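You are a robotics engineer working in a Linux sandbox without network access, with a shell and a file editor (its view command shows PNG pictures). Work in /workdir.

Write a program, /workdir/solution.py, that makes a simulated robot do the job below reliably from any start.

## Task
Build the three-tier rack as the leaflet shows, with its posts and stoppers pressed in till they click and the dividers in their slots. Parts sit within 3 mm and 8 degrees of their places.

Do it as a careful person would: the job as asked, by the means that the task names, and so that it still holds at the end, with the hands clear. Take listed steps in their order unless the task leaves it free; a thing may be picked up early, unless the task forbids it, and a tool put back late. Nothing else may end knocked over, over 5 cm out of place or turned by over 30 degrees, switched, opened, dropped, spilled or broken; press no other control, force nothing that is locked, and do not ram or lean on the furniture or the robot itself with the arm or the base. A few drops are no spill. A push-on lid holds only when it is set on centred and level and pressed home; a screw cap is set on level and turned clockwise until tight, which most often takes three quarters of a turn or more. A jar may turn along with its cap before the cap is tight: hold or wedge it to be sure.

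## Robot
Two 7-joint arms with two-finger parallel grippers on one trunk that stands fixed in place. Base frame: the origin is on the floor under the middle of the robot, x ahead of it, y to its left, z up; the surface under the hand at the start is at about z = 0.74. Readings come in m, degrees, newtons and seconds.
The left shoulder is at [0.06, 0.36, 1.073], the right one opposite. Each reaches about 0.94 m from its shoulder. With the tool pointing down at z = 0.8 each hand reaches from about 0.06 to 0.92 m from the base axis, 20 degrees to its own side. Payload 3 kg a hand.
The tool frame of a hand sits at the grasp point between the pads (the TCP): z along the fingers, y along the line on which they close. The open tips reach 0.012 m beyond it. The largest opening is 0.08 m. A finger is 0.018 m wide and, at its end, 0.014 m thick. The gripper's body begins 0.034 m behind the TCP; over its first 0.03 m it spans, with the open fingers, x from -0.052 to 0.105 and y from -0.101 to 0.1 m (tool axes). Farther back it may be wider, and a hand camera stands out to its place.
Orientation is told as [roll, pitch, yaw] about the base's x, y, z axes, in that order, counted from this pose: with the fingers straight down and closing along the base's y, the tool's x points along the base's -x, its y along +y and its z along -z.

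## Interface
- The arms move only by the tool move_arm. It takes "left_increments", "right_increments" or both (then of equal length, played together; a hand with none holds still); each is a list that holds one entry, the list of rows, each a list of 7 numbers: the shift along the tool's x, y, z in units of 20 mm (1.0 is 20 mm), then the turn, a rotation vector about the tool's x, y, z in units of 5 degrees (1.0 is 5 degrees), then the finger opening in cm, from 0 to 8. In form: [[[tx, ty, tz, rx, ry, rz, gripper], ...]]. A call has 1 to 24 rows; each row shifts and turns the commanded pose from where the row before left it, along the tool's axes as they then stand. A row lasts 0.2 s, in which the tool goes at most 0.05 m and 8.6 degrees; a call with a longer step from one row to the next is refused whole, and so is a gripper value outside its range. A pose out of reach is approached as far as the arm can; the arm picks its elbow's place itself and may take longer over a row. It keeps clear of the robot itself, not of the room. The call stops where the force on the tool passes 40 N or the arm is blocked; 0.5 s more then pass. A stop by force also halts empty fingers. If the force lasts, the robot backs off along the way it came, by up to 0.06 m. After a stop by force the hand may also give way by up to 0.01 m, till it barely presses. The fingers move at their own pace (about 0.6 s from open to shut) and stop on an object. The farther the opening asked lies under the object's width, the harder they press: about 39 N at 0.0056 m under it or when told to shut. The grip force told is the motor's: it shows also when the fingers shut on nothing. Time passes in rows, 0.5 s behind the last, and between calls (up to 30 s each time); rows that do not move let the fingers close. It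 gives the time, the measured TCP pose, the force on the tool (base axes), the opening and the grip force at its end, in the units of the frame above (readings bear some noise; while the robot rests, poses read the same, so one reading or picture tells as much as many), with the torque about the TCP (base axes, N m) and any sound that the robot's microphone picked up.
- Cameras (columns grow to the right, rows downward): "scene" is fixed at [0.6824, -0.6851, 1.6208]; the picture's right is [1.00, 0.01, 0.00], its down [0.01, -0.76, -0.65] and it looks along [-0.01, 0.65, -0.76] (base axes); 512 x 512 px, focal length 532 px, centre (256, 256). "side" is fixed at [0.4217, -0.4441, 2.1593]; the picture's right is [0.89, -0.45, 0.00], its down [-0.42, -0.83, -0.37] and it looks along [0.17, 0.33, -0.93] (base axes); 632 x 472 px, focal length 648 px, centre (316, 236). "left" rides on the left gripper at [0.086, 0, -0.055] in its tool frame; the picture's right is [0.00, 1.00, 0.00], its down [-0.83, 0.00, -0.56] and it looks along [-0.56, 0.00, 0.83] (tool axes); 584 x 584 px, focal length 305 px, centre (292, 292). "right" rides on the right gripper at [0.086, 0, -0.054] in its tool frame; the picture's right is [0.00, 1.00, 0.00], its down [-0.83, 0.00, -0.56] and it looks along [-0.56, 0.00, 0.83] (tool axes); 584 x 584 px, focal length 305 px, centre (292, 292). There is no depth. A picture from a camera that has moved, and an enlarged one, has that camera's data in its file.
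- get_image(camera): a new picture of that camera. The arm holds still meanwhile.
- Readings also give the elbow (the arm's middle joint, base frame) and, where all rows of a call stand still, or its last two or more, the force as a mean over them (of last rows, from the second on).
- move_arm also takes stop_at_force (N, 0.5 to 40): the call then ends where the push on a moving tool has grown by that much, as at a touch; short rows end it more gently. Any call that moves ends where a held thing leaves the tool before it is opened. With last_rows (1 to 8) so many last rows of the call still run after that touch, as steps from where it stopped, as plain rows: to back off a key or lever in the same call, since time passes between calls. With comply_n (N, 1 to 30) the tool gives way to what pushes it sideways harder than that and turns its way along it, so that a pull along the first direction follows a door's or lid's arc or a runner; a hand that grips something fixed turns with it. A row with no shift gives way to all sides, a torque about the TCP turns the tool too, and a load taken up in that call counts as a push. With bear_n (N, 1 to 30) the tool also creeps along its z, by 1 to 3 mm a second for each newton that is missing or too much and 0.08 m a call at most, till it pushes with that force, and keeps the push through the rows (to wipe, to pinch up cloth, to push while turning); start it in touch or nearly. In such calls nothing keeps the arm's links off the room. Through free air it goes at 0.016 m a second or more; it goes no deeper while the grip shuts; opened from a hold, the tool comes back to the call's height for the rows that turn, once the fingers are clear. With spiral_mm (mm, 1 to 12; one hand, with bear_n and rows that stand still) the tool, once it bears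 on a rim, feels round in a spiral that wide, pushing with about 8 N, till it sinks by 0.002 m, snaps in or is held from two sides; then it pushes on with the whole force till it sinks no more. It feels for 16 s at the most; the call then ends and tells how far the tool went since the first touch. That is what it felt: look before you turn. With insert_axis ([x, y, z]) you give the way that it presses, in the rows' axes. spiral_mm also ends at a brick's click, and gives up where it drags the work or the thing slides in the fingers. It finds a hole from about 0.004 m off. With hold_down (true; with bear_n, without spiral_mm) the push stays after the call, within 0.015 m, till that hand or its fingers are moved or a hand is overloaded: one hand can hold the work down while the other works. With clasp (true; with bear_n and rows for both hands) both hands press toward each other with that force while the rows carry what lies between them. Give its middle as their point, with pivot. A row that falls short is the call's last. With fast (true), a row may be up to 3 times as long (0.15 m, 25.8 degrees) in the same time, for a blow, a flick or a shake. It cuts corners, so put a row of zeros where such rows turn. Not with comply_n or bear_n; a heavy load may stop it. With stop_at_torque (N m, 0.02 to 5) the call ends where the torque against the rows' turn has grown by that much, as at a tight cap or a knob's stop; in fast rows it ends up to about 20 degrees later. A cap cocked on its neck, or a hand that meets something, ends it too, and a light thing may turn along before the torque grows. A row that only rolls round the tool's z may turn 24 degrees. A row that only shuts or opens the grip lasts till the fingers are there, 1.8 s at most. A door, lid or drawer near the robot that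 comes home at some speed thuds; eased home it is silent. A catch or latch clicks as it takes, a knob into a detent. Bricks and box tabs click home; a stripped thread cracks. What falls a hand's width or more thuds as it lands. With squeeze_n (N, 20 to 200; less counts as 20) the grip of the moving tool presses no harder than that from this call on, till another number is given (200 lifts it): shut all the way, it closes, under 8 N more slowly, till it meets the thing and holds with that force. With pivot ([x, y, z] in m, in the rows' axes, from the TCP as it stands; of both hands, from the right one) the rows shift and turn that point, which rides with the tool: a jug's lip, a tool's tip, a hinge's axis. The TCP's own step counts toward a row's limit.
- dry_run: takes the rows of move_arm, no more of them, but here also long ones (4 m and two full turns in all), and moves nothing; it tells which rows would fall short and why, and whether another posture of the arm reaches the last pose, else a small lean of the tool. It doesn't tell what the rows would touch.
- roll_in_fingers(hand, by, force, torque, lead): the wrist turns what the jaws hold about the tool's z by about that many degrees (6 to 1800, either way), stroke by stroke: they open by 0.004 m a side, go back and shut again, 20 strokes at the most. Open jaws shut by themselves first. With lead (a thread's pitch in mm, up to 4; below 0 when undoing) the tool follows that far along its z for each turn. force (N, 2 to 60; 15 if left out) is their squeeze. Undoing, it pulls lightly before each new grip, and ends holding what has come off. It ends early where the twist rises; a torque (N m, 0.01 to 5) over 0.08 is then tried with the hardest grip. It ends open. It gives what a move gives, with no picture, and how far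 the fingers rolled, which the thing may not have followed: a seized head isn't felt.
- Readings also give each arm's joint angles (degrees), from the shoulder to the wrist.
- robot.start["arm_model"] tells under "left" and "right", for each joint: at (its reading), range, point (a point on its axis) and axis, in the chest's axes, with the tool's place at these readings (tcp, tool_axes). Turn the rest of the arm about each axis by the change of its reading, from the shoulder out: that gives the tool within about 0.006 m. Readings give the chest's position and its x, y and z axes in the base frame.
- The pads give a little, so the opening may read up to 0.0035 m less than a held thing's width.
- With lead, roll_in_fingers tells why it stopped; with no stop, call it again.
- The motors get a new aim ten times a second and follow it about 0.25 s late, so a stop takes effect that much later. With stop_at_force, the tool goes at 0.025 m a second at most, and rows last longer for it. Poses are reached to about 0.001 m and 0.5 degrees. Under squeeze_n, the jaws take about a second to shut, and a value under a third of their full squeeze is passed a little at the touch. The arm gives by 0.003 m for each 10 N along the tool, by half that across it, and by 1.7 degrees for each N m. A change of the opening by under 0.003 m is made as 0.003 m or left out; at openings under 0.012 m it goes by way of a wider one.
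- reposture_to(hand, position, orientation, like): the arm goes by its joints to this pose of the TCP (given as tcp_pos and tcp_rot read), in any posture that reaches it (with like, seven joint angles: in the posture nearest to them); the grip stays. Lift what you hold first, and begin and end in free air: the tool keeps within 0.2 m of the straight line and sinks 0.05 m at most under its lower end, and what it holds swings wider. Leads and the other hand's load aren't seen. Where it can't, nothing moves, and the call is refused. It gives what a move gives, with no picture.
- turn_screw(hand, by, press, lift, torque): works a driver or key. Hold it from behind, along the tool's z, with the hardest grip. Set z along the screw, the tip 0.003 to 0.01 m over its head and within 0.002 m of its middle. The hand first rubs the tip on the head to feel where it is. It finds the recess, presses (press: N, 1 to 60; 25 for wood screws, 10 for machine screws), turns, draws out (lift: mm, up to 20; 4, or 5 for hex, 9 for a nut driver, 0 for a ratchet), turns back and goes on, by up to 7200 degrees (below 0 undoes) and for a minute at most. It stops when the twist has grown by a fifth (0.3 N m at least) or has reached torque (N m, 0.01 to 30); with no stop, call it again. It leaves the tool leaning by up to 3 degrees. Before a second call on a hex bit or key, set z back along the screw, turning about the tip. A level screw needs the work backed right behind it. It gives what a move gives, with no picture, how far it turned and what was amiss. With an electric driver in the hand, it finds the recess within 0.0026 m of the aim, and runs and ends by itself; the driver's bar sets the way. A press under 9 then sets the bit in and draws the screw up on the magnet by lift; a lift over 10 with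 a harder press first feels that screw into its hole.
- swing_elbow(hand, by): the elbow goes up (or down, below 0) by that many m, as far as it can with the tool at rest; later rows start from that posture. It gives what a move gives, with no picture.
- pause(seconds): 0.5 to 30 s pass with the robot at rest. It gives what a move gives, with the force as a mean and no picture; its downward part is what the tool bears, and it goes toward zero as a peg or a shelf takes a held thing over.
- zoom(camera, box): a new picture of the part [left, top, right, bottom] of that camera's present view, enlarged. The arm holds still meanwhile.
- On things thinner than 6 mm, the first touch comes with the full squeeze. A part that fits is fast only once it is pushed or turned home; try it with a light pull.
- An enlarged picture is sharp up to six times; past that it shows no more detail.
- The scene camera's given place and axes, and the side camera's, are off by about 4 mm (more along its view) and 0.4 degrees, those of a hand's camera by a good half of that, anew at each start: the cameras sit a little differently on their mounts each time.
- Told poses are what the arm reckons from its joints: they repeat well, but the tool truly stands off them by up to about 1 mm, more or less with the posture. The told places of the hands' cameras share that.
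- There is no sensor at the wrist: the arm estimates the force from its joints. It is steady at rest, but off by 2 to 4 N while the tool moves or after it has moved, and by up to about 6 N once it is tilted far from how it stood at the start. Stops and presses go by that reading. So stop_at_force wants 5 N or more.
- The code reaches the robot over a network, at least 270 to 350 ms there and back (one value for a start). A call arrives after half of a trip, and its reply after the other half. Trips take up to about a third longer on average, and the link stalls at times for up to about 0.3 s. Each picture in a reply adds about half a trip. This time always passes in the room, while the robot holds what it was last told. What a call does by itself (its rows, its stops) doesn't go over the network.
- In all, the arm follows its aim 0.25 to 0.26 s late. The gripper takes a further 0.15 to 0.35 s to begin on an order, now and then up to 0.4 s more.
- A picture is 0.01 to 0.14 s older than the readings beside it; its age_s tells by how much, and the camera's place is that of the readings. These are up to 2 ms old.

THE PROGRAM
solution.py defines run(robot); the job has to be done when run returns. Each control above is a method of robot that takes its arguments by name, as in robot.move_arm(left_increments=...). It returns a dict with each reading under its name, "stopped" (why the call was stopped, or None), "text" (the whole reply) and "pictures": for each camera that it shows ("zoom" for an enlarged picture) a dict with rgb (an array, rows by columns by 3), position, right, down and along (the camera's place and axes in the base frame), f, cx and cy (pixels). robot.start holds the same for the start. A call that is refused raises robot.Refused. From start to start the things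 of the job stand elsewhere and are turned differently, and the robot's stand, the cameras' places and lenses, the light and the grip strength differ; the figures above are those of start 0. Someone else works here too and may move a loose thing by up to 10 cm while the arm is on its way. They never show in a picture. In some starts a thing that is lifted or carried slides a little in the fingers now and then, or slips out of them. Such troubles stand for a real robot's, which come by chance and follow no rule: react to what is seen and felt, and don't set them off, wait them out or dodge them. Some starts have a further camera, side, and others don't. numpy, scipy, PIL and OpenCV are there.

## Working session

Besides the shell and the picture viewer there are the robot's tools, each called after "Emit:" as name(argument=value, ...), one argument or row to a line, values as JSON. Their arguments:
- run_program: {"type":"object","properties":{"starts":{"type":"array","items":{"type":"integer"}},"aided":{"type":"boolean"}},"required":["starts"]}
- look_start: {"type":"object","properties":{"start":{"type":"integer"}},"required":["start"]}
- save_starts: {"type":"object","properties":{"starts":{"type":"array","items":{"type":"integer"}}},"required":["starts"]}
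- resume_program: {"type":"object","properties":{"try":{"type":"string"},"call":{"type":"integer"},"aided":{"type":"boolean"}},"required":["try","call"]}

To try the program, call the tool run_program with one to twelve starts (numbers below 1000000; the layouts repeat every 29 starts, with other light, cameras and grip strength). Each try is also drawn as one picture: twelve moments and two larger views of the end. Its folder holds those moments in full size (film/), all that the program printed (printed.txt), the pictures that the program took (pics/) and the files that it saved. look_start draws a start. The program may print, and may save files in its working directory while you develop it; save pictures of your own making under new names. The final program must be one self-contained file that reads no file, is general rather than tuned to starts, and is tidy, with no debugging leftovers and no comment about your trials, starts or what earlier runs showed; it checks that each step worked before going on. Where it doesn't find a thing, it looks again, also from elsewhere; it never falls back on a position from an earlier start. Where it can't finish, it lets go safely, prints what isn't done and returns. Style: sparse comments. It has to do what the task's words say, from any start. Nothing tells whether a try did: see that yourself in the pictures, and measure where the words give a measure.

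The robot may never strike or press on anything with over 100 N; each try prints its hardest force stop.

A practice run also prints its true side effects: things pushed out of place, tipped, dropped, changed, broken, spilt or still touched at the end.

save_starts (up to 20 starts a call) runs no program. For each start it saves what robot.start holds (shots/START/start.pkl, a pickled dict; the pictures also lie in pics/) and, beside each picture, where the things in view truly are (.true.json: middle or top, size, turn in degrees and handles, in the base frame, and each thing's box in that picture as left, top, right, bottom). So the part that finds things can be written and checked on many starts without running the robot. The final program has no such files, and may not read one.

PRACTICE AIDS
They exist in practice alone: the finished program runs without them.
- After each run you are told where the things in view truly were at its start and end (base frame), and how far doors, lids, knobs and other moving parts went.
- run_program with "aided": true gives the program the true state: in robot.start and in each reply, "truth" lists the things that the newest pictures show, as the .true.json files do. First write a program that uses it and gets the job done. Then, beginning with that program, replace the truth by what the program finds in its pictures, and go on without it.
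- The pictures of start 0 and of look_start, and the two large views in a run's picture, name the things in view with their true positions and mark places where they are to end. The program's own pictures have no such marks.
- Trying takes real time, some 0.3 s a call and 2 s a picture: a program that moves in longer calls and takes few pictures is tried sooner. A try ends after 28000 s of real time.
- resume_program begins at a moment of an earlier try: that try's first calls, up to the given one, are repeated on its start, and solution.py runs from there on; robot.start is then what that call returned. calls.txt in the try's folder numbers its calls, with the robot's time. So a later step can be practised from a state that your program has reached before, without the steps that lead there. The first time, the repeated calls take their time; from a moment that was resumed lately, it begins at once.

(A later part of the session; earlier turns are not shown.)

```bash
cd /workdir && ls -la . src && cat src/10_geometry.py src/20_vision.py
```

```text
.:
total 124
drwxr-xr-x  7 agent agent 4096 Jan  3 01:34 .
drwxr-xr-x 22 root  root  4096 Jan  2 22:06 ..
-rw-r--r--  1 agent agent 2175 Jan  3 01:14 dev.py
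-rw-r--r--  1 agent agent 1187 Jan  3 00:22 lib0.py
-rw-r--r--  1 agent agent  645 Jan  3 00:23 mont.py
drwxr-xr-x  2 agent agent 4096 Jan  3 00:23 pics
-rw-r--r--  1 agent agent  792 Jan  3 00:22 probe1.py
-rw-r--r--  1 agent agent 1588 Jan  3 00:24 probe2.py
-rw-r--r--  1 agent agent 1047 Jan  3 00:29 probe3.py
-rw-r--r--  1 agent agent 2612 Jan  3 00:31 probe4.py
-rw-r--r--  1 agent agent 2993 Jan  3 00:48 probe5.py
drwxr-xr-x 15 agent agent 4096 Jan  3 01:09 runs
drwxr-xr-x 31 agent agent 4096 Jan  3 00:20 shots
-rw-r--r--  1 agent agent 2993 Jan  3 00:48 solution.py
drwxr-xr-x  2 agent agent 4096 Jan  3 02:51 src
drwxr-xr-x  3 agent agent 4096 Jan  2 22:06 start0
-rw-r--r--  1 agent agent  853 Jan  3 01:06 t1.py
-rw-r--r--  1 agent agent 1884 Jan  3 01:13 t_col.py
-rw-r--r--  1 agent agent 1639 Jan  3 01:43 t_find.py
-rw-r--r--  1 agent agent 1038 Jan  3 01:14 t_fit.py
-rw-r--r--  1 agent agent 1290 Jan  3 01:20 t_fix.py
-rw-r--r--  1 agent agent 1131 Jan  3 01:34 t_leaf.py
-rw-r--r--  1 agent agent  948 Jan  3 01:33 t_miss.py
-rw-r--r--  1 agent agent 2080 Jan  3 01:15 t_res.py
-rw-r--r--  1 agent agent 4773 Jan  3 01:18 t_shape.py
-rw-r--r--  1 agent agent 2769 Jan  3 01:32 t_stop.py
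-rw-r--r--  1 agent agent 1078 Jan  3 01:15 t_z.py
-rw-r--r--  1 agent agent 1153 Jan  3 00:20 tab.py
-rw-r--r--  1 agent agent 1899 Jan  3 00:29 vis.py

src:
total 64
drwxr-xr-x 2 agent agent  4096 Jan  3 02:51 .
drwxr-xr-x 7 agent agent  4096 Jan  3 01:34 ..
-rw-r--r-- 1 agent agent  5406 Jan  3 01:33 10_geometry.py
-rw-r--r-- 1 agent agent 12507 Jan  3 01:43 20_vision.py
-rw-r--r-- 1 agent agent 11438 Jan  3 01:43 30_bench.py
-rw-r--r-- 1 agent agent  8669 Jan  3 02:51 40_arm.py
-rw-r--r-- 1 agent agent  8180 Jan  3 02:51 50_planning.py
"""Builds the three-tier rack: finds the parts with the hand cameras, plans each grasp and checks each step."""
import itertools

import cv2
import numpy as np
from scipy import ndimage
from scipy.spatial import ConvexHull
from scipy.spatial.transform import Rotation

MM = 0.001
DEG = np.pi / 180
UP = np.array([0.0, 0.0, 1.0])
DOWN = np.diag([-1.0, 1.0, -1.0])

TABLE = 0.740
BOARD = 0.749
HOLDER = 0.7645
TRAY_HEIGHT = 0.040
TIER = 0.105
PEG = 0.014
SOCKETS = [(x, y) for x in (-0.099, 0.099) for y in (-0.069, 0.069)]
SLOTS = (-0.030, 0.030)
TRAYS = ('lavender', 'pink', 'teal')


def pose(place=(0, 0, 0), turn=None):
    result = np.eye(4)
    result[:3, 3] = place
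    if turn is not None:
        result[:3, :3] = turn
    return result


def spin(vector):
    return Rotation.from_rotvec(vector).as_matrix()


def flat(x, y, z, yaw=0.0):
    return pose((x, y, z), spin(UP * yaw * DEG))


def inverse(frame):
    return pose(-frame[:3, :3].T @ frame[:3, 3], frame[:3, :3].T)


def apply(frame, points):
    return np.asarray(points, float) @ frame[:3, :3].T + frame[:3, 3]


def unit(vector):
    return vector / np.maximum(np.linalg.norm(vector, axis=-1, keepdims=True), 1e-12)


def wrap(angle, period=360):
    return (angle + period / 2) % period - period / 2


def heading(vector):
    return np.arctan2(vector[..., 1], vector[..., 0]) / DEG


def lean(frame):
    return np.arccos(np.clip(frame[2, 2], -1, 1)) / DEG


def swing(start, end):
    """The shortest turn from one direction to another."""
    axis = np.cross(start, end)
    return spin(unit(axis) * np.arctan2(np.linalg.norm(axis), start @ end))


class Solid:
    """A convex piece."""

    def __init__(self, points):
        self.points = np.array(points, float)
        self.planes = np.unique(ConvexHull(self.points).equations.round(7), axis=0)
        self.middle = self.points.mean(0)
        self.radius = np.linalg.norm(self.points - self.middle, axis=1).max()

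    def entry(self, origin, rays):
        """How far each ray goes before it enters the piece, infinite where it misses."""
        result = np.full(len(rays), np.inf)
        offset = self.middle - origin
        near = np.flatnonzero(offset @ offset - (rays @ offset) ** 2 < self.radius ** 2)
        if len(near):
            rate = rays[near] @ self.planes[:, :3].T
            gap = self.planes[:, :3] @ origin + self.planes[:, 3]
            reach = -gap / np.where(np.abs(rate) < 1e-9, 1e-9, rate)
            enter = np.where(rate < 0, reach, -np.inf).max(1)
            leave = np.where(rate >= 0, reach, np.inf).min(1)
            result[near] = np.where((enter < leave) & (enter > 0), enter, np.inf)
        return result

    def cloud(self, spacing):
        low, high = self.points.min(0), self.points.max(0)
        axes = [np.linspace(a, b, int(np.ceil((b - a) / spacing)) + 1) for a, b in zip(low, high)]
        grid = np.stack(np.meshgrid(*axes), -1).reshape(-1, 3)
        depth = (grid @ self.planes[:, :3].T + self.planes[:, 3]).max(1)
        return np.vstack([self.points[::1 + len(self.points) // 40], grid[(depth < 1e-5) & (depth > -0.6 * spacing)]])


def block(xs, ys, zs):
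    return Solid(np.array(list(itertools.product(xs, ys, zs))) * MM)


def turned(profile, x=0.0, y=0.0):
    """A lathed piece from (height, radius) pairs in mm."""
    angles = np.arange(32) * np.pi / 16
    return Solid([(x + r * MM * np.cos(a), y + r * MM * np.sin(a), z * MM) for z, r in profile for a in angles])


def wall(along, across, side):
    corners = [(end * (along - inset), side * (across - inset - thick), z) for end in (-1, 1) for thick in (0, 3)
               for inset, z in ((0.9, 1.5), (0, 40.2))]
    return Solid(np.array(corners)[:, [0, 1, 2] if along > across else [1, 0, 2]] * MM)


SHAPES = {
    'tray': [block((-89, 89), (-59, 59), (1, 4))]
            + [wall(*size, side) for size in ((93, 63), (63, 93)) for side in (-1, 1)]
            + [turned([(0, 10.5), (40, 10.5)], x, y) for x, y in SOCKETS],
    'divider': [Solid([np.array([a * (59.5 - cut), b * (1.9 - cut), 20 + c * (19 + cut)]) * MM
                       for a, b, c in itertools.product((-1, 1), repeat=3) for cut in (0, 1)])],
    'post': [turned([(0, 5), (1.5, 6), (14, 6)]), turned([(14, 9), (79, 9)]), turned([(79, 5), (88, 5), (91, 3)])],
    'stopper': [turned([(0, 5), (1.5, 6), (14, 6)]), turned([(14, 9), (17, 11), (28, 11), (33, 7)])],
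}


class Thing:
    """A part of the kit. Its frame lies at its underside, or at the tip of its lower peg."""

    def __init__(self, kind, colour, frame):
        self.kind, self.colour, self.pose = kind, colour, frame
        self.solids = SHAPES[kind]
        self.tray = None

    @property
    def middle(self):
        return apply(self.pose, UP * {'post': 0.0455, 'stopper': 0.0225}.get(self.kind, 0.02))

    def __str__(self):
        return f'{self.colour} {self.kind}'


PALM = [block((-20, 20), (-101, 101), (-110, -34)), block((-52, -20), (-17, 17), (-85, -46))]
WRIST = [block((75, 110), (-13, 13), (-84, -50)), block((20, 100), (-13, 13), (-105, -70)),
         turned([(-270, 48), (-110, 48)]), turned([(-160, 30), (-116, 30)], -0.043, 0.043)]


def fingers(opening):
    return [Solid([(x * MM, side * (opening / 2 + y * MM), z * MM) for x in (-9, 9)
                   for y, z in ((0, 12), (12, 12), (14.5, 9), (14.5, -7), (26, -22), (26, -34), (0, -34))])
            for side in (-1, 1)]


def ramp(value, zero, one):
    return np.clip((value - zero) / (one - zero), 0, 1)


def sample(image, pixels):
    """Bilinear values at picture coordinates, shaped (rows, columns, 2)."""
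    at = (pixels - 0.5).astype(np.float32)
    return cv2.remap(image, at[..., 0], at[..., 1], cv2.INTER_LINEAR, borderMode=cv2.BORDER_REPLICATE)


def nudge(frame, twist):
    """The motion by a small shift and turn given in the axes of a frame."""
    return frame @ pose(twist[:3], spin(twist[3:])) @ inverse(frame)


def spread(shift, turn):
    return np.concatenate([np.broadcast_to(shift, 3) * MM, np.broadcast_to(turn, 3) * DEG])


def camera_pose(picture):
    axes = np.column_stack([picture['right'], picture['down'], picture['along']])
    return pose(picture['position'], Rotation.from_matrix(axes).as_matrix())


class Eye:
    """A hand camera's mounting error and colour cast."""

    def __init__(self):
        self.trim = np.eye(4)
        self.woods = []


class Shot:
    def __init__(self, picture, eye, hands, wood=None):
        self.eye, self.hands = eye, hands
        self.told = camera_pose(picture)
        self.drift = np.eye(4)
        self.f = picture['f']
        self.centre = np.array([picture['cx'], picture['cy']], float)
        self.rgb = cv2.GaussianBlur(np.asarray(picture['rgb'], np.float32), (0, 0), 0.7)
        self.size = np.array(self.rgb.shape[1::-1])
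        self.wood = self.find_wood() if wood is None else wood
        self.maps = {}

    @property
    def pose(self):
        return self.told @ self.eye.trim @ self.drift

    def project(self, points):
        local = apply(inverse(self.pose), points)
        depth = local[..., 2]
        return self.centre + self.f * local[..., :2] / np.maximum(depth, 1e-3)[..., None], depth

    def rays(self, pixels):
        local = np.concatenate([(pixels - self.centre) / self.f, np.ones_like(pixels[..., :1])], -1)
        return unit(local) @ self.pose[:3, :3].T

    def within(self, pixels, margin=3):
        return ((pixels > margin) & (pixels < self.size - margin)).all(-1)

    def chroma(self, rgb):
        red, green, blue = np.moveaxis(np.log(rgb + 4), -1, 0)
        return red - green, blue - green, rgb[..., 1]

    def find_wood(self):
        """The table's colour, which serves as the white balance."""
        u, v, light = self.chroma(self.rgb[::4, ::4])
        wood = (u > 0.03) & (u < 0.38) & (v < -0.15) & (v > -0.6) & (light > 35) & (light < 215)
        if wood.mean() > 0.04:
            self.eye.woods.append([np.median(channel[wood]) for channel in (u, v, light)])
        if not self.eye.woods:
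            return np.array([0.19, -0.32, 100.0])
        return (np.median(self.eye.woods, axis=0) + self.eye.woods[-1]) / 2

    def likeness(self, colour):
        """How much each pixel looks like this colour, from 0 to 1."""
        if colour not in self.maps:
            u, v, light = self.chroma(self.rgb)
            u, v, light = u - self.wood[0] + 0.18, v - self.wood[1] - 0.28, light / self.wood[2]
            if colour == 'white':
                warm = (u - v) / 0.46
                value = (ramp(warm, 0.80, 0.35) * ramp(warm, -0.65, -0.35)
                         * ramp(np.abs(u + 0.63 * v), 0.26, 0.13) * ramp(light, 0.38, 0.62))
            elif colour == 'wood':
                value = ramp(u - v, 0.05, 0.2) * ramp(light, 0.3, 0.5)
            elif colour == 'lavender':
                value = ramp(v, 0.06, 0.22) * ramp(v, 0.85, 0.65) * ramp(u, 0.26, 0.12) * ramp(u, -0.45, -0.25)
                value = value * ramp(light, 0.15, 0.3)
            elif colour == 'pink':
                value = ramp(u + 0.63 * v, 0.12, 0.32) * ramp(u, 0.12, 0.26) * ramp(v, -0.2, -0.08)
                value = value * ramp(light, 0.1, 0.2)
            elif colour == 'teal':
                value = ramp(u, -0.2, -0.5) * ramp(v, 0.55, 0.35) * ramp(v, -0.45, -0.25)
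            else:
                value = ramp(v + 1.2 * u, -0.24, -0.48) * ramp(u, -0.12, 0.02)
            self.maps[colour] = value.astype(np.float32)
        return self.maps[colour]

    def cast(self, rays, frame, solids):
        back = inverse(frame)
        origin, local = apply(back, self.pose[:3, 3]), rays @ back[:3, :3].T
        return np.min([solid.entry(origin, local) for solid in solids], axis=0)

    def cover(self, bodies, grow=0):
        """The pixels that these posed solids take up."""
        mask = np.zeros(self.size[::-1], np.uint8)
        for frame, solids in bodies:
            for solid in solids:
                local = apply(inverse(self.pose) @ frame, solid.points)
                front, behind = local[local[:, 2] > 0.004], local[local[:, 2] <= 0.004]
                if len(front):
                    cuts = [a + (b - a) * (a[2] - 0.004) / (a[2] - b[2]) for a in front[:8] for b in behind[:8]]
                    local = np.vstack([front, *cuts])
                    pixels = np.clip(self.centre + self.f * local[:, :2] / local[:, 2:], -20000, 20000)
                    cv2.fillConvexPoly(mask, cv2.convexHull(pixels.astype(np.int32)), 1)
        if grow:
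            mask = cv2.dilate(mask, np.ones((2 * grow + 1, 2 * grow + 1), np.uint8))
        return mask

    def outline(self, thing, scene):
        """Points on the thing's silhouette that should show, with their pixels and outward normals."""
        points, normals = [], []
        for solid in thing.solids:
            corners = apply(thing.pose, solid.points)
            pixels, depth = self.project(corners)
            if depth.min() < 0.02 or (pixels.max(0) < 0).any() or (pixels.min(0) > self.size).any():
                continue
            a = cv2.convexHull(pixels.astype(np.float32), returnPoints=False).ravel()
            b = np.roll(a, -1)
            run = pixels[b] - pixels[a]
            length = np.linalg.norm(run, axis=1)
            ends = np.cumsum(length)
            stops = np.arange(1.0, ends[-1], max(3.0, 1.5 * MM * self.f / depth.mean()))
            side = np.searchsorted(ends, stops)
            part = (1 - (ends[side] - stops) / length[side])[:, None]
            normal = unit(run[side])[:, ::-1] * (1, -1)
            outward = np.sign(((pixels[a[side]] - pixels[a].mean(0)) * normal).sum(1))
            points.append(corners[a[side]] * (1 - part) + corners[b[side]] * part)
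            normals.append(normal * outward[:, None])
        if not points:
            return np.zeros((0, 3)), np.zeros((0, 2)), np.zeros((0, 2))
        points, normals = np.vstack(points), np.vstack(normals)
        pixels, depth = self.project(points)
        keep = self.within(pixels, 6)
        points, normals, pixels, depth = points[keep], normals[keep], pixels[keep], depth[keep]
        outside = self.rays(pixels + normals * np.maximum(2, MM * self.f / depth)[:, None])
        direct = self.rays(pixels)
        distance = np.linalg.norm(points - self.pose[:3, 3], axis=1)
        clear = np.ones(len(points), bool)
        for other in scene:
            hit = self.cast(outside, other.pose, other.solids)
            clear &= np.isinf(hit) if other.colour == thing.colour else hit > distance
            if other is not thing:
                clear &= self.cast(direct, other.pose, other.solids) > distance - MM
        for frame, solids in self.hands:
            clear &= np.isinf(self.cast(outside, frame, solids)) & (self.cast(direct, frame, solids) > distance)
        return points[clear], pixels[clear], normals[clear]

    def edges(self, thing, scene, span):
        """How far the seen edge lies outside the expected one in m, and how that changes as each point moves."""
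        points, pixels, normals = self.outline(thing, scene)
        if not len(points):
            return points, points, np.zeros(0), np.zeros(0)
        local = apply(inverse(self.pose), points)
        grain = local[:, 2] / self.f
        step = np.maximum(span / grain, 2.5) / 10
        ticks = np.arange(-16, 17)
        line = pixels[:, None] + normals[:, None] * (step[:, None] * ticks)[..., None]
        total = np.cumsum(sample(self.likeness(thing.colour), line), axis=1)
        at = np.arange(6, 27)
        drop = (total[:, at - 1] - total[:, at - 5]) / 4 - (total[:, at + 6] - total[:, at]) / 6
        best = np.argmax(drop * (1 - 0.002 * ticks[at] ** 2), axis=1)
        found = (drop[np.arange(len(best)), best] > 0.3) & (best > 0) & (best < 20)
        offset = ticks[at][best] * step

        fine = np.maximum(0.5, step / 2)[:, None] * np.arange(-6, 7)
        line = pixels[:, None] + normals[:, None] * (offset[:, None] + fine)[..., None]
        change = np.diff(sample(self.rgb, line) ** 1.5, axis=1)
        way = unit(change[:, 2:-2].sum(1))
        slope = (change * way[:, None]).sum(2)
        slope = np.maximum(slope - 0.4 * slope[:, 2:-2].max(1, keepdims=True), 0) + 1e-6
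        offset = offset + (slope * (fine[:, 1:] + fine[:, :-1]) / 2).sum(1) / slope.sum(1)

        across = np.column_stack([normals, -(normals * local[:, :2]).sum(1) / local[:, 2]]) @ self.pose[:3, :3].T
        return points, across, np.where(found, offset * grain, np.nan), grain


class Loose:
    """Things that a fit may move as one, about a frame and within a prior spread."""

    def __init__(self, things, frame, sigma):
        self.things, self.frame, self.sigma = things, frame, sigma


def fit(shots, scene, groups, spans=(6, 3, 1.5), drifts=None, trim=None):
    """Lays the outlines of the groups on the pictures. Gives each thing's count of points and the share that fit."""
    drifts = drifts or {}
    eyes = list({id(shot.eye): shot.eye for shot in shots}.values()) if trim is not None else []
    owners = [*groups, *drifts, *eyes]
    column = {id(owner): 6 * k for k, owner in enumerate(owners)}
    sigma = np.concatenate([group.sigma for group in groups] + list(drifts.values()) + [trim] * len(eyes))
    sigma = np.maximum(sigma, 1e-7)
    total = np.zeros(len(sigma))

    def lever(points, across, frame):
        return np.hstack([across @ frame[:3, :3], np.cross(points - frame[:3, 3], across) @ frame[:3, :3]])

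    for span in spans:
        blocks, tally = [], {thing: [0, 0] for group in groups for thing in group.things}
        for shot, group in itertools.product(shots, groups):
            for thing in group.things:
                points, across, offset, grain = shot.edges(thing, scene, span * MM)
                tally[thing][0] += len(offset)
                found = np.isfinite(offset)
                if found.sum() < 4:
                    continue
                points, across = points[found], across[found]
                rows = np.zeros((len(points), len(sigma)))
                rows[:, column[id(group)]:][:, :6] = lever(points, across, group.frame)
                for owner in (shot, shot.eye):
                    if id(owner) in column:
                        rows[:, column[id(owner)]:][:, :6] = -lever(points, across, shot.pose)
                noise = np.hypot(0.12 * MM, 0.35 * grain[found])
                blocks.append((thing, rows * sigma, offset[found], noise, min(1.0, 25 / len(points))))
        if not blocks:
            break
        rows, offset, noise = (np.concatenate([entry[k] for entry in blocks]) for k in (1, 2, 3))
        share = np.concatenate([np.full(len(entry[2]), entry[4]) for entry in blocks])
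        move = np.zeros(len(sigma))
        for width in (0.6, 0.3, 0.15, 0.08):
            scale = np.maximum(width * span * MM, 2 * noise)
            weight = share / noise ** 2 / (1 + ((offset - rows @ move) / scale) ** 2) ** 2
            move = np.linalg.solve(rows.T @ (rows * weight[:, None]) + np.eye(len(sigma)),
                                   rows.T @ (offset * weight) - total)
        total += move
        for thing, rows, offset, noise, _ in blocks:
            tally[thing][1] += int((np.abs(offset - rows @ move) < 0.3 * MM + 2 * noise).sum())
        for owner, twist in zip(owners, (move * sigma).reshape(-1, 6)):
            if isinstance(owner, Loose):
                motion = nudge(owner.frame, twist)
                owner.frame = pose(apply(motion, owner.frame[:3, 3]), owner.frame[:3, :3])
                for thing in owner.things:
                    thing.pose = motion @ thing.pose
            elif isinstance(owner, Shot):
                owner.drift = owner.drift @ nudge(np.eye(4), twist)
            else:
                owner.trim = owner.trim @ nudge(np.eye(4), twist)
    return {thing: (seen, good / max(seen, 1)) for thing, (seen, good) in tally.items()}
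```

```bash
cd /workdir && cat src/30_bench.py
```

```text
CELL = 0.002
CORNER = np.array([0.34, -0.76])
CELLS = (400, 740)
FLOOR = CORNER + CELL * np.moveaxis(np.indices(CELLS), 0, -1)
FIXTURES = [block((-34, 285), (-390, 390), (-9, 0)), block((-21, 21), (-105, 105), (0, 15.5)),
            block((-21, 76), (178, 375), (0, 15.5)), block((-32, 106), (-366, -170), (0, 15.5))]
POST_HOLES = [(x, y) for x in (0.0, 0.055) for y in (0.199, 0.251, 0.303, 0.355)]
DIVIDER_HOLES = [(0.037, y) for y in (-0.190, -0.242, -0.294, -0.346)]
STOPPER_HOLES = [(0.0, y) for y in (-0.084, -0.028, 0.028, 0.084)]
RADIUS = {'post': 0.009, 'stopper': 0.011}
LEAFLET = Solid([(up * 0.5 + back, across, up * 0.866) for up in (0, 0.297) for across in (-0.21, 0.21)
                 for back in (0, 0.004)])


def cell_of(points):
    index = np.rint((points[..., :2] - CORNER) / CELL).astype(int)
    return np.clip(index[..., 0], 0, CELLS[0] - 1), np.clip(index[..., 1], 0, CELLS[1] - 1)


def disc(radius):
    size = 2 * int(round(radius / CELL)) + 1
    return cv2.getStructuringElement(cv2.MORPH_ELLIPSE, (size, size))


def chart(shots, colour, heights, hidden=()):
    """A map from above of where the colour shows at all of these heights."""
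    total, count = np.zeros(CELLS), np.full(CELLS, 1e-3)
    for shot in shots:
        blind = shot.cover(shot.hands + [(thing.pose, thing.solids) for thing in hidden], 3)
        value, weight = 1.0, 1.0
        for height in heights:
            pixels, depth = shot.project(np.dstack([FLOOR, np.full(CELLS, height)]))
            pixels = np.clip(pixels, -10, 3000)
            value = np.minimum(value, sample(shot.likeness(colour), pixels))
            weight = weight * (shot.within(pixels) & (depth > 0.04) & (sample(blind, pixels) == 0))
        above = max(shot.pose[2, 3] - heights[0], 0.01)
        weight = weight * above / (above ** 2 + ((FLOOR - shot.pose[:2, 3]) ** 2).sum(-1))
        total += weight * value
        count += weight
    return (total / count).astype(np.float32)


def peaks(image, length, width, margin, turns, count, least):
    """The places (x, y, yaw) where a rectangle of this size stands out on a chart."""
    reach = int((np.hypot(length, width) / 2 + 2 * margin) / CELL) + 1
    x, y = (np.indices((2 * reach + 1,) * 2) - reach) * CELL
    best, angle, shapes = np.full(CELLS, -1.0), np.zeros(CELLS, int), []
    for k in range(turns):
        cos, sin = np.cos(np.pi * k / turns), np.sin(np.pi * k / turns)
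        gap = np.maximum(np.abs(x * cos + y * sin) - length / 2, np.abs(y * cos - x * sin) - width / 2)
        inside, ring = gap <= 1e-6, (gap > 0.4 * margin) & (gap <= 1.4 * margin)
        score = cv2.filter2D(image, -1, (inside / inside.sum() - ring / ring.sum()).astype(np.float32))
        angle[score > best], best = k, np.maximum(best, score)
        shapes.append(gap <= min(width / 2 + 0.006, 0.012) + 0.004)
    best = np.pad(best, reach, constant_values=-1)
    found = []
    while len(found) < count and best.max() > least:
        i, j = np.array(np.unravel_index(best.argmax(), best.shape)) - reach
        found.append((*FLOOR[i, j], 180 * angle[i, j] / turns))
        best[i:i + 2 * reach + 1, j:j + 2 * reach + 1][shapes[angle[i, j]]] = -1
    return found


def lying(kind, middle, bearing):
    """A post or stopper on its side, with its lower peg pointing to the bearing."""
    thing = Thing(kind, 'white', pose(turn=spin(UP * bearing * DEG) @ spin([0, -90 * DEG, 0])))
    thing.pose[:3, 3] = middle - thing.middle
    return thing


def resting(thing, shift=8.0, rise=0.3, tilt=0.05):
    """How a thing that stands or lies somewhere may differ from its supposed pose."""
    if thing.kind not in RADIUS:
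        return Loose([thing], pose(thing.middle), spread((shift, shift, rise), (tilt, tilt, shift)))
    if lean(thing.pose) < 30:
        return Loose([thing], pose(thing.pose[:3, 3]), spread((shift, shift, rise), (tilt, tilt, 0)))
    frame = flat(*thing.middle, heading(thing.pose[:3, 2]))
    return Loose([thing], frame, spread((shift, shift, rise), (0, 10 * tilt, 4 * shift)))


class Bench:
    """What is known of the things on the table."""

    def __init__(self):
        self.things = []
        self.kit = self.leaflet = None
        self.bare = np.zeros(CELLS, bool)
        self.doubts = []

    @property
    def scene(self):
        return self.things + [thing for thing in (self.kit, self.leaflet) if thing]

    def loose(self, kind):
        return [thing for thing in self.things if thing.kind == kind and thing.tray is None]

    def tray(self, colour):
        return next((thing for thing in self.things if thing.kind == 'tray' and thing.colour == colour), None)

    def load(self, tray):
        return [thing for thing in self.things if thing.tray is tray]

    def heights(self, things):
        top = np.full(CELLS, TABLE, np.float32)
        if self.leaflet:
            back, across = np.moveaxis((FLOOR - self.leaflet.pose[:2, 3]) @ self.leaflet.pose[:2, :2], -1, 0)
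            top += np.clip(1.75 * back, 0, 0.265) * (np.abs(across) < 0.215)
        for thing in things + ([self.kit] if self.kit else []):
            for solid in thing.solids:
                corners = apply(thing.pose, solid.points)
                outline = cv2.convexHull(np.rint((corners[:, 1::-1] - CORNER[::-1]) / CELL * 8).astype(np.int32))
                patch = cv2.fillConvexPoly(np.zeros(CELLS, np.uint8), outline, 1, shift=3)
                np.maximum(top, corners[:, 2].max(), out=top, where=patch > 0)
        return top

    def ground(self, x, y):
        if self.kit is None:
            return BOARD
        local = apply(inverse(self.kit.pose), (x, y, BOARD))[:2]
        return max([TABLE] + [BOARD + solid.points[:, 2].max() for solid in FIXTURES
                              if (np.abs(local - solid.middle[:2]) < np.ptp(solid.points, axis=0)[:2] / 2).all()])

    def best_of(self, shots, guesses, least, **freedom):
        """Fits each guess and keeps the best if it is good enough."""
        results = []
        for thing in guesses:
            near = sorted((shot for shot in shots if len(shot.outline(thing, self.scene + [thing])[0]) > 8),
                          key=lambda shot: np.linalg.norm(shot.pose[:3, 3] - thing.middle))[:5]
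            seen, share = fit(near, self.scene + [thing], [resting(thing, **freedom)], (9, 5, 3, 2))[thing]
            results.append((share * seen / (seen + 8), len(results), thing))
        share, _, thing = max(results)
        apart = all(np.linalg.norm(thing.middle - other.middle) > 0.015
                    for other in self.things if other.kind == thing.kind)
        if share > least and apart:
            self.things.append(thing)

    def missing(self, kind):
        return {'post': 8, 'divider': 4, 'stopper': 4}[kind] - sum(thing.kind == kind for thing in self.things)

    def find_trays(self, shots, least=0.5):
        for colour in TRAYS:
            if self.tray(colour) is None:
                image = chart(shots, colour, (BOARD + 0.005, BOARD + 0.036))
                for x, y, yaw in peaks(cv2.morphologyEx(image, cv2.MORPH_CLOSE, disc(0.006)),
                                       0.186, 0.126, 0.012, 45, 1, 0.25):
                    self.best_of(shots, [Thing('tray', colour, flat(x, y, BOARD, yaw))], least)

    def find_standing(self, shots):
        if self.missing('divider'):
            image = chart(shots, 'yellow', (HOLDER + 0.005, BOARD + 0.037))
            for x, y, yaw in peaks(image, 0.115, 0.003, 0.008, 60, 6, 0.25):
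                if self.missing('divider') and not self.taken(x, y, 'divider'):
                    self.best_of(shots, [Thing('divider', 'yellow', flat(x, y, BOARD, yaw))], 0.4)
        if self.missing('post'):
            image = chart(shots, 'white', (0.79, 0.805, 0.82, 0.835))
            for x, y, _ in peaks(image, 0.01, 0.01, 0.01, 1, 14, 0.25):
                if self.missing('post') and not self.taken(x, y, 'post'):
                    self.best_of(shots, [Thing('post', 'white', flat(x, y, HOLDER - PEG))], 0.45)

    def taken(self, x, y, kind):
        return any(np.linalg.norm(thing.middle[:2] - (x, y)) < 0.014 for thing in self.things if thing.kind == kind)

    def find_kit(self):
        """Places the board, the holders and the strip by the posts and dividers that stand in them."""
        seen = [np.array([thing.middle[:2] for thing in self.loose(kind)]) for kind in ('post', 'divider')]
        if not all(len(points) for points in seen):
            return
        holes, points = np.array(POST_HOLES + DIVIDER_HOLES), np.vstack(seen)
        best = None
        for a, b in itertools.product(POST_HOLES, DIVIDER_HOLES):
            yaw = heading(seen[0][0] - seen[1][0]) - heading(np.subtract(a, b))
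            turn = spin(UP * yaw * DEG)[:2, :2]
            shift = seen[0][0] - turn @ a
            gaps = np.linalg.norm((holes @ turn.T + shift)[:, None] - points, axis=2).min(0)
            misfit = np.minimum(gaps, 0.02).sum()
            if best is None or misfit < best[0]:
                best = misfit, flat(*shift, BOARD, yaw)
        self.kit = Thing('tray', 'wood', best[1])
        self.kit.solids = FIXTURES

    def find_leaflet(self, shots):
        image = cv2.morphologyEx(chart(shots, 'white', (TABLE,), self.things), cv2.MORPH_CLOSE, disc(0.03))
        image[np.abs(FLOOR[..., 1] - self.kit.pose[1, 3]) > 0.38] = 0
        image[FLOOR[..., 0] < self.kit.pose[0, 3] + 0.25] = 0
        for x, y, yaw in sorted(peaks(image, 0.42, 0.04, 0.015, 60, 3, 0.1)):
            leaflet = Thing('tray', 'white', flat(x, y, TABLE, wrap(yaw - 90, 180)) @ pose((-0.022, 0, 0)))
            leaflet.solids = [LEAFLET]
            if fit(shots, self.scene + [leaflet], [resting(leaflet, 10)], (25, 12, 6, 3))[leaflet][1] > 0.2:
                self.leaflet = leaflet
                return

    def find_table(self, shots):
        seen = (chart(shots, 'wood', (TABLE,), self.things) > 0.5).astype(np.uint8)
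        self.bare = cv2.morphologyEx(seen, cv2.MORPH_CLOSE, disc(0.02)) > 0

    def guesses(self, kind, x, y, bearings):
        levels = {self.ground(x + a, y + b) for a, b in itertools.product((-0.008, 0.008), repeat=2)}
        return [lying(kind, (x, y, level + RADIUS[kind]), bearing) for level in levels for bearing in bearings]

    def find_stoppers(self, shots):
        self.doubts = []
        if not self.missing('stopper'):
            return
        holes = apply(self.kit.pose, np.pad(STOPPER_HOLES, ((0, 0), (0, 1))))[:, :2]
        hidden = [thing for thing in self.scene if thing is not self.kit]
        image = np.max([chart(shots, 'white', (z,), hidden) for z in (0.752, 0.761, 0.773)], axis=0)
        local = (FLOOR - self.kit.pose[:2, 3]) @ self.kit.pose[:2, :2]
        near = (np.abs(local[..., 0] - 0.16) < 0.27) & (np.abs(local[..., 1]) < 0.45)
        spots = [(x, y) for x, y, _ in peaks(image, 0.016, 0.016, 0.012, 1, 30, 0.2) if near[cell_of(np.array([x, y]))]]
        for x, y in spots[:self.missing('stopper') + 3] * 2:
            if self.missing('stopper') and not self.taken(x, y, 'stopper'):
                upright = [Thing('stopper', 'white', flat(*hole, HOLDER - PEG))
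                           for hole in holes if np.linalg.norm(hole - (x, y)) < 0.02]
                self.best_of(shots, self.guesses('stopper', x, y, range(0, 360, 60)) + upright, 0.5, rise=3, tilt=1)
        self.doubts = [spot for spot in spots if not self.taken(*spot, 'stopper')]
```

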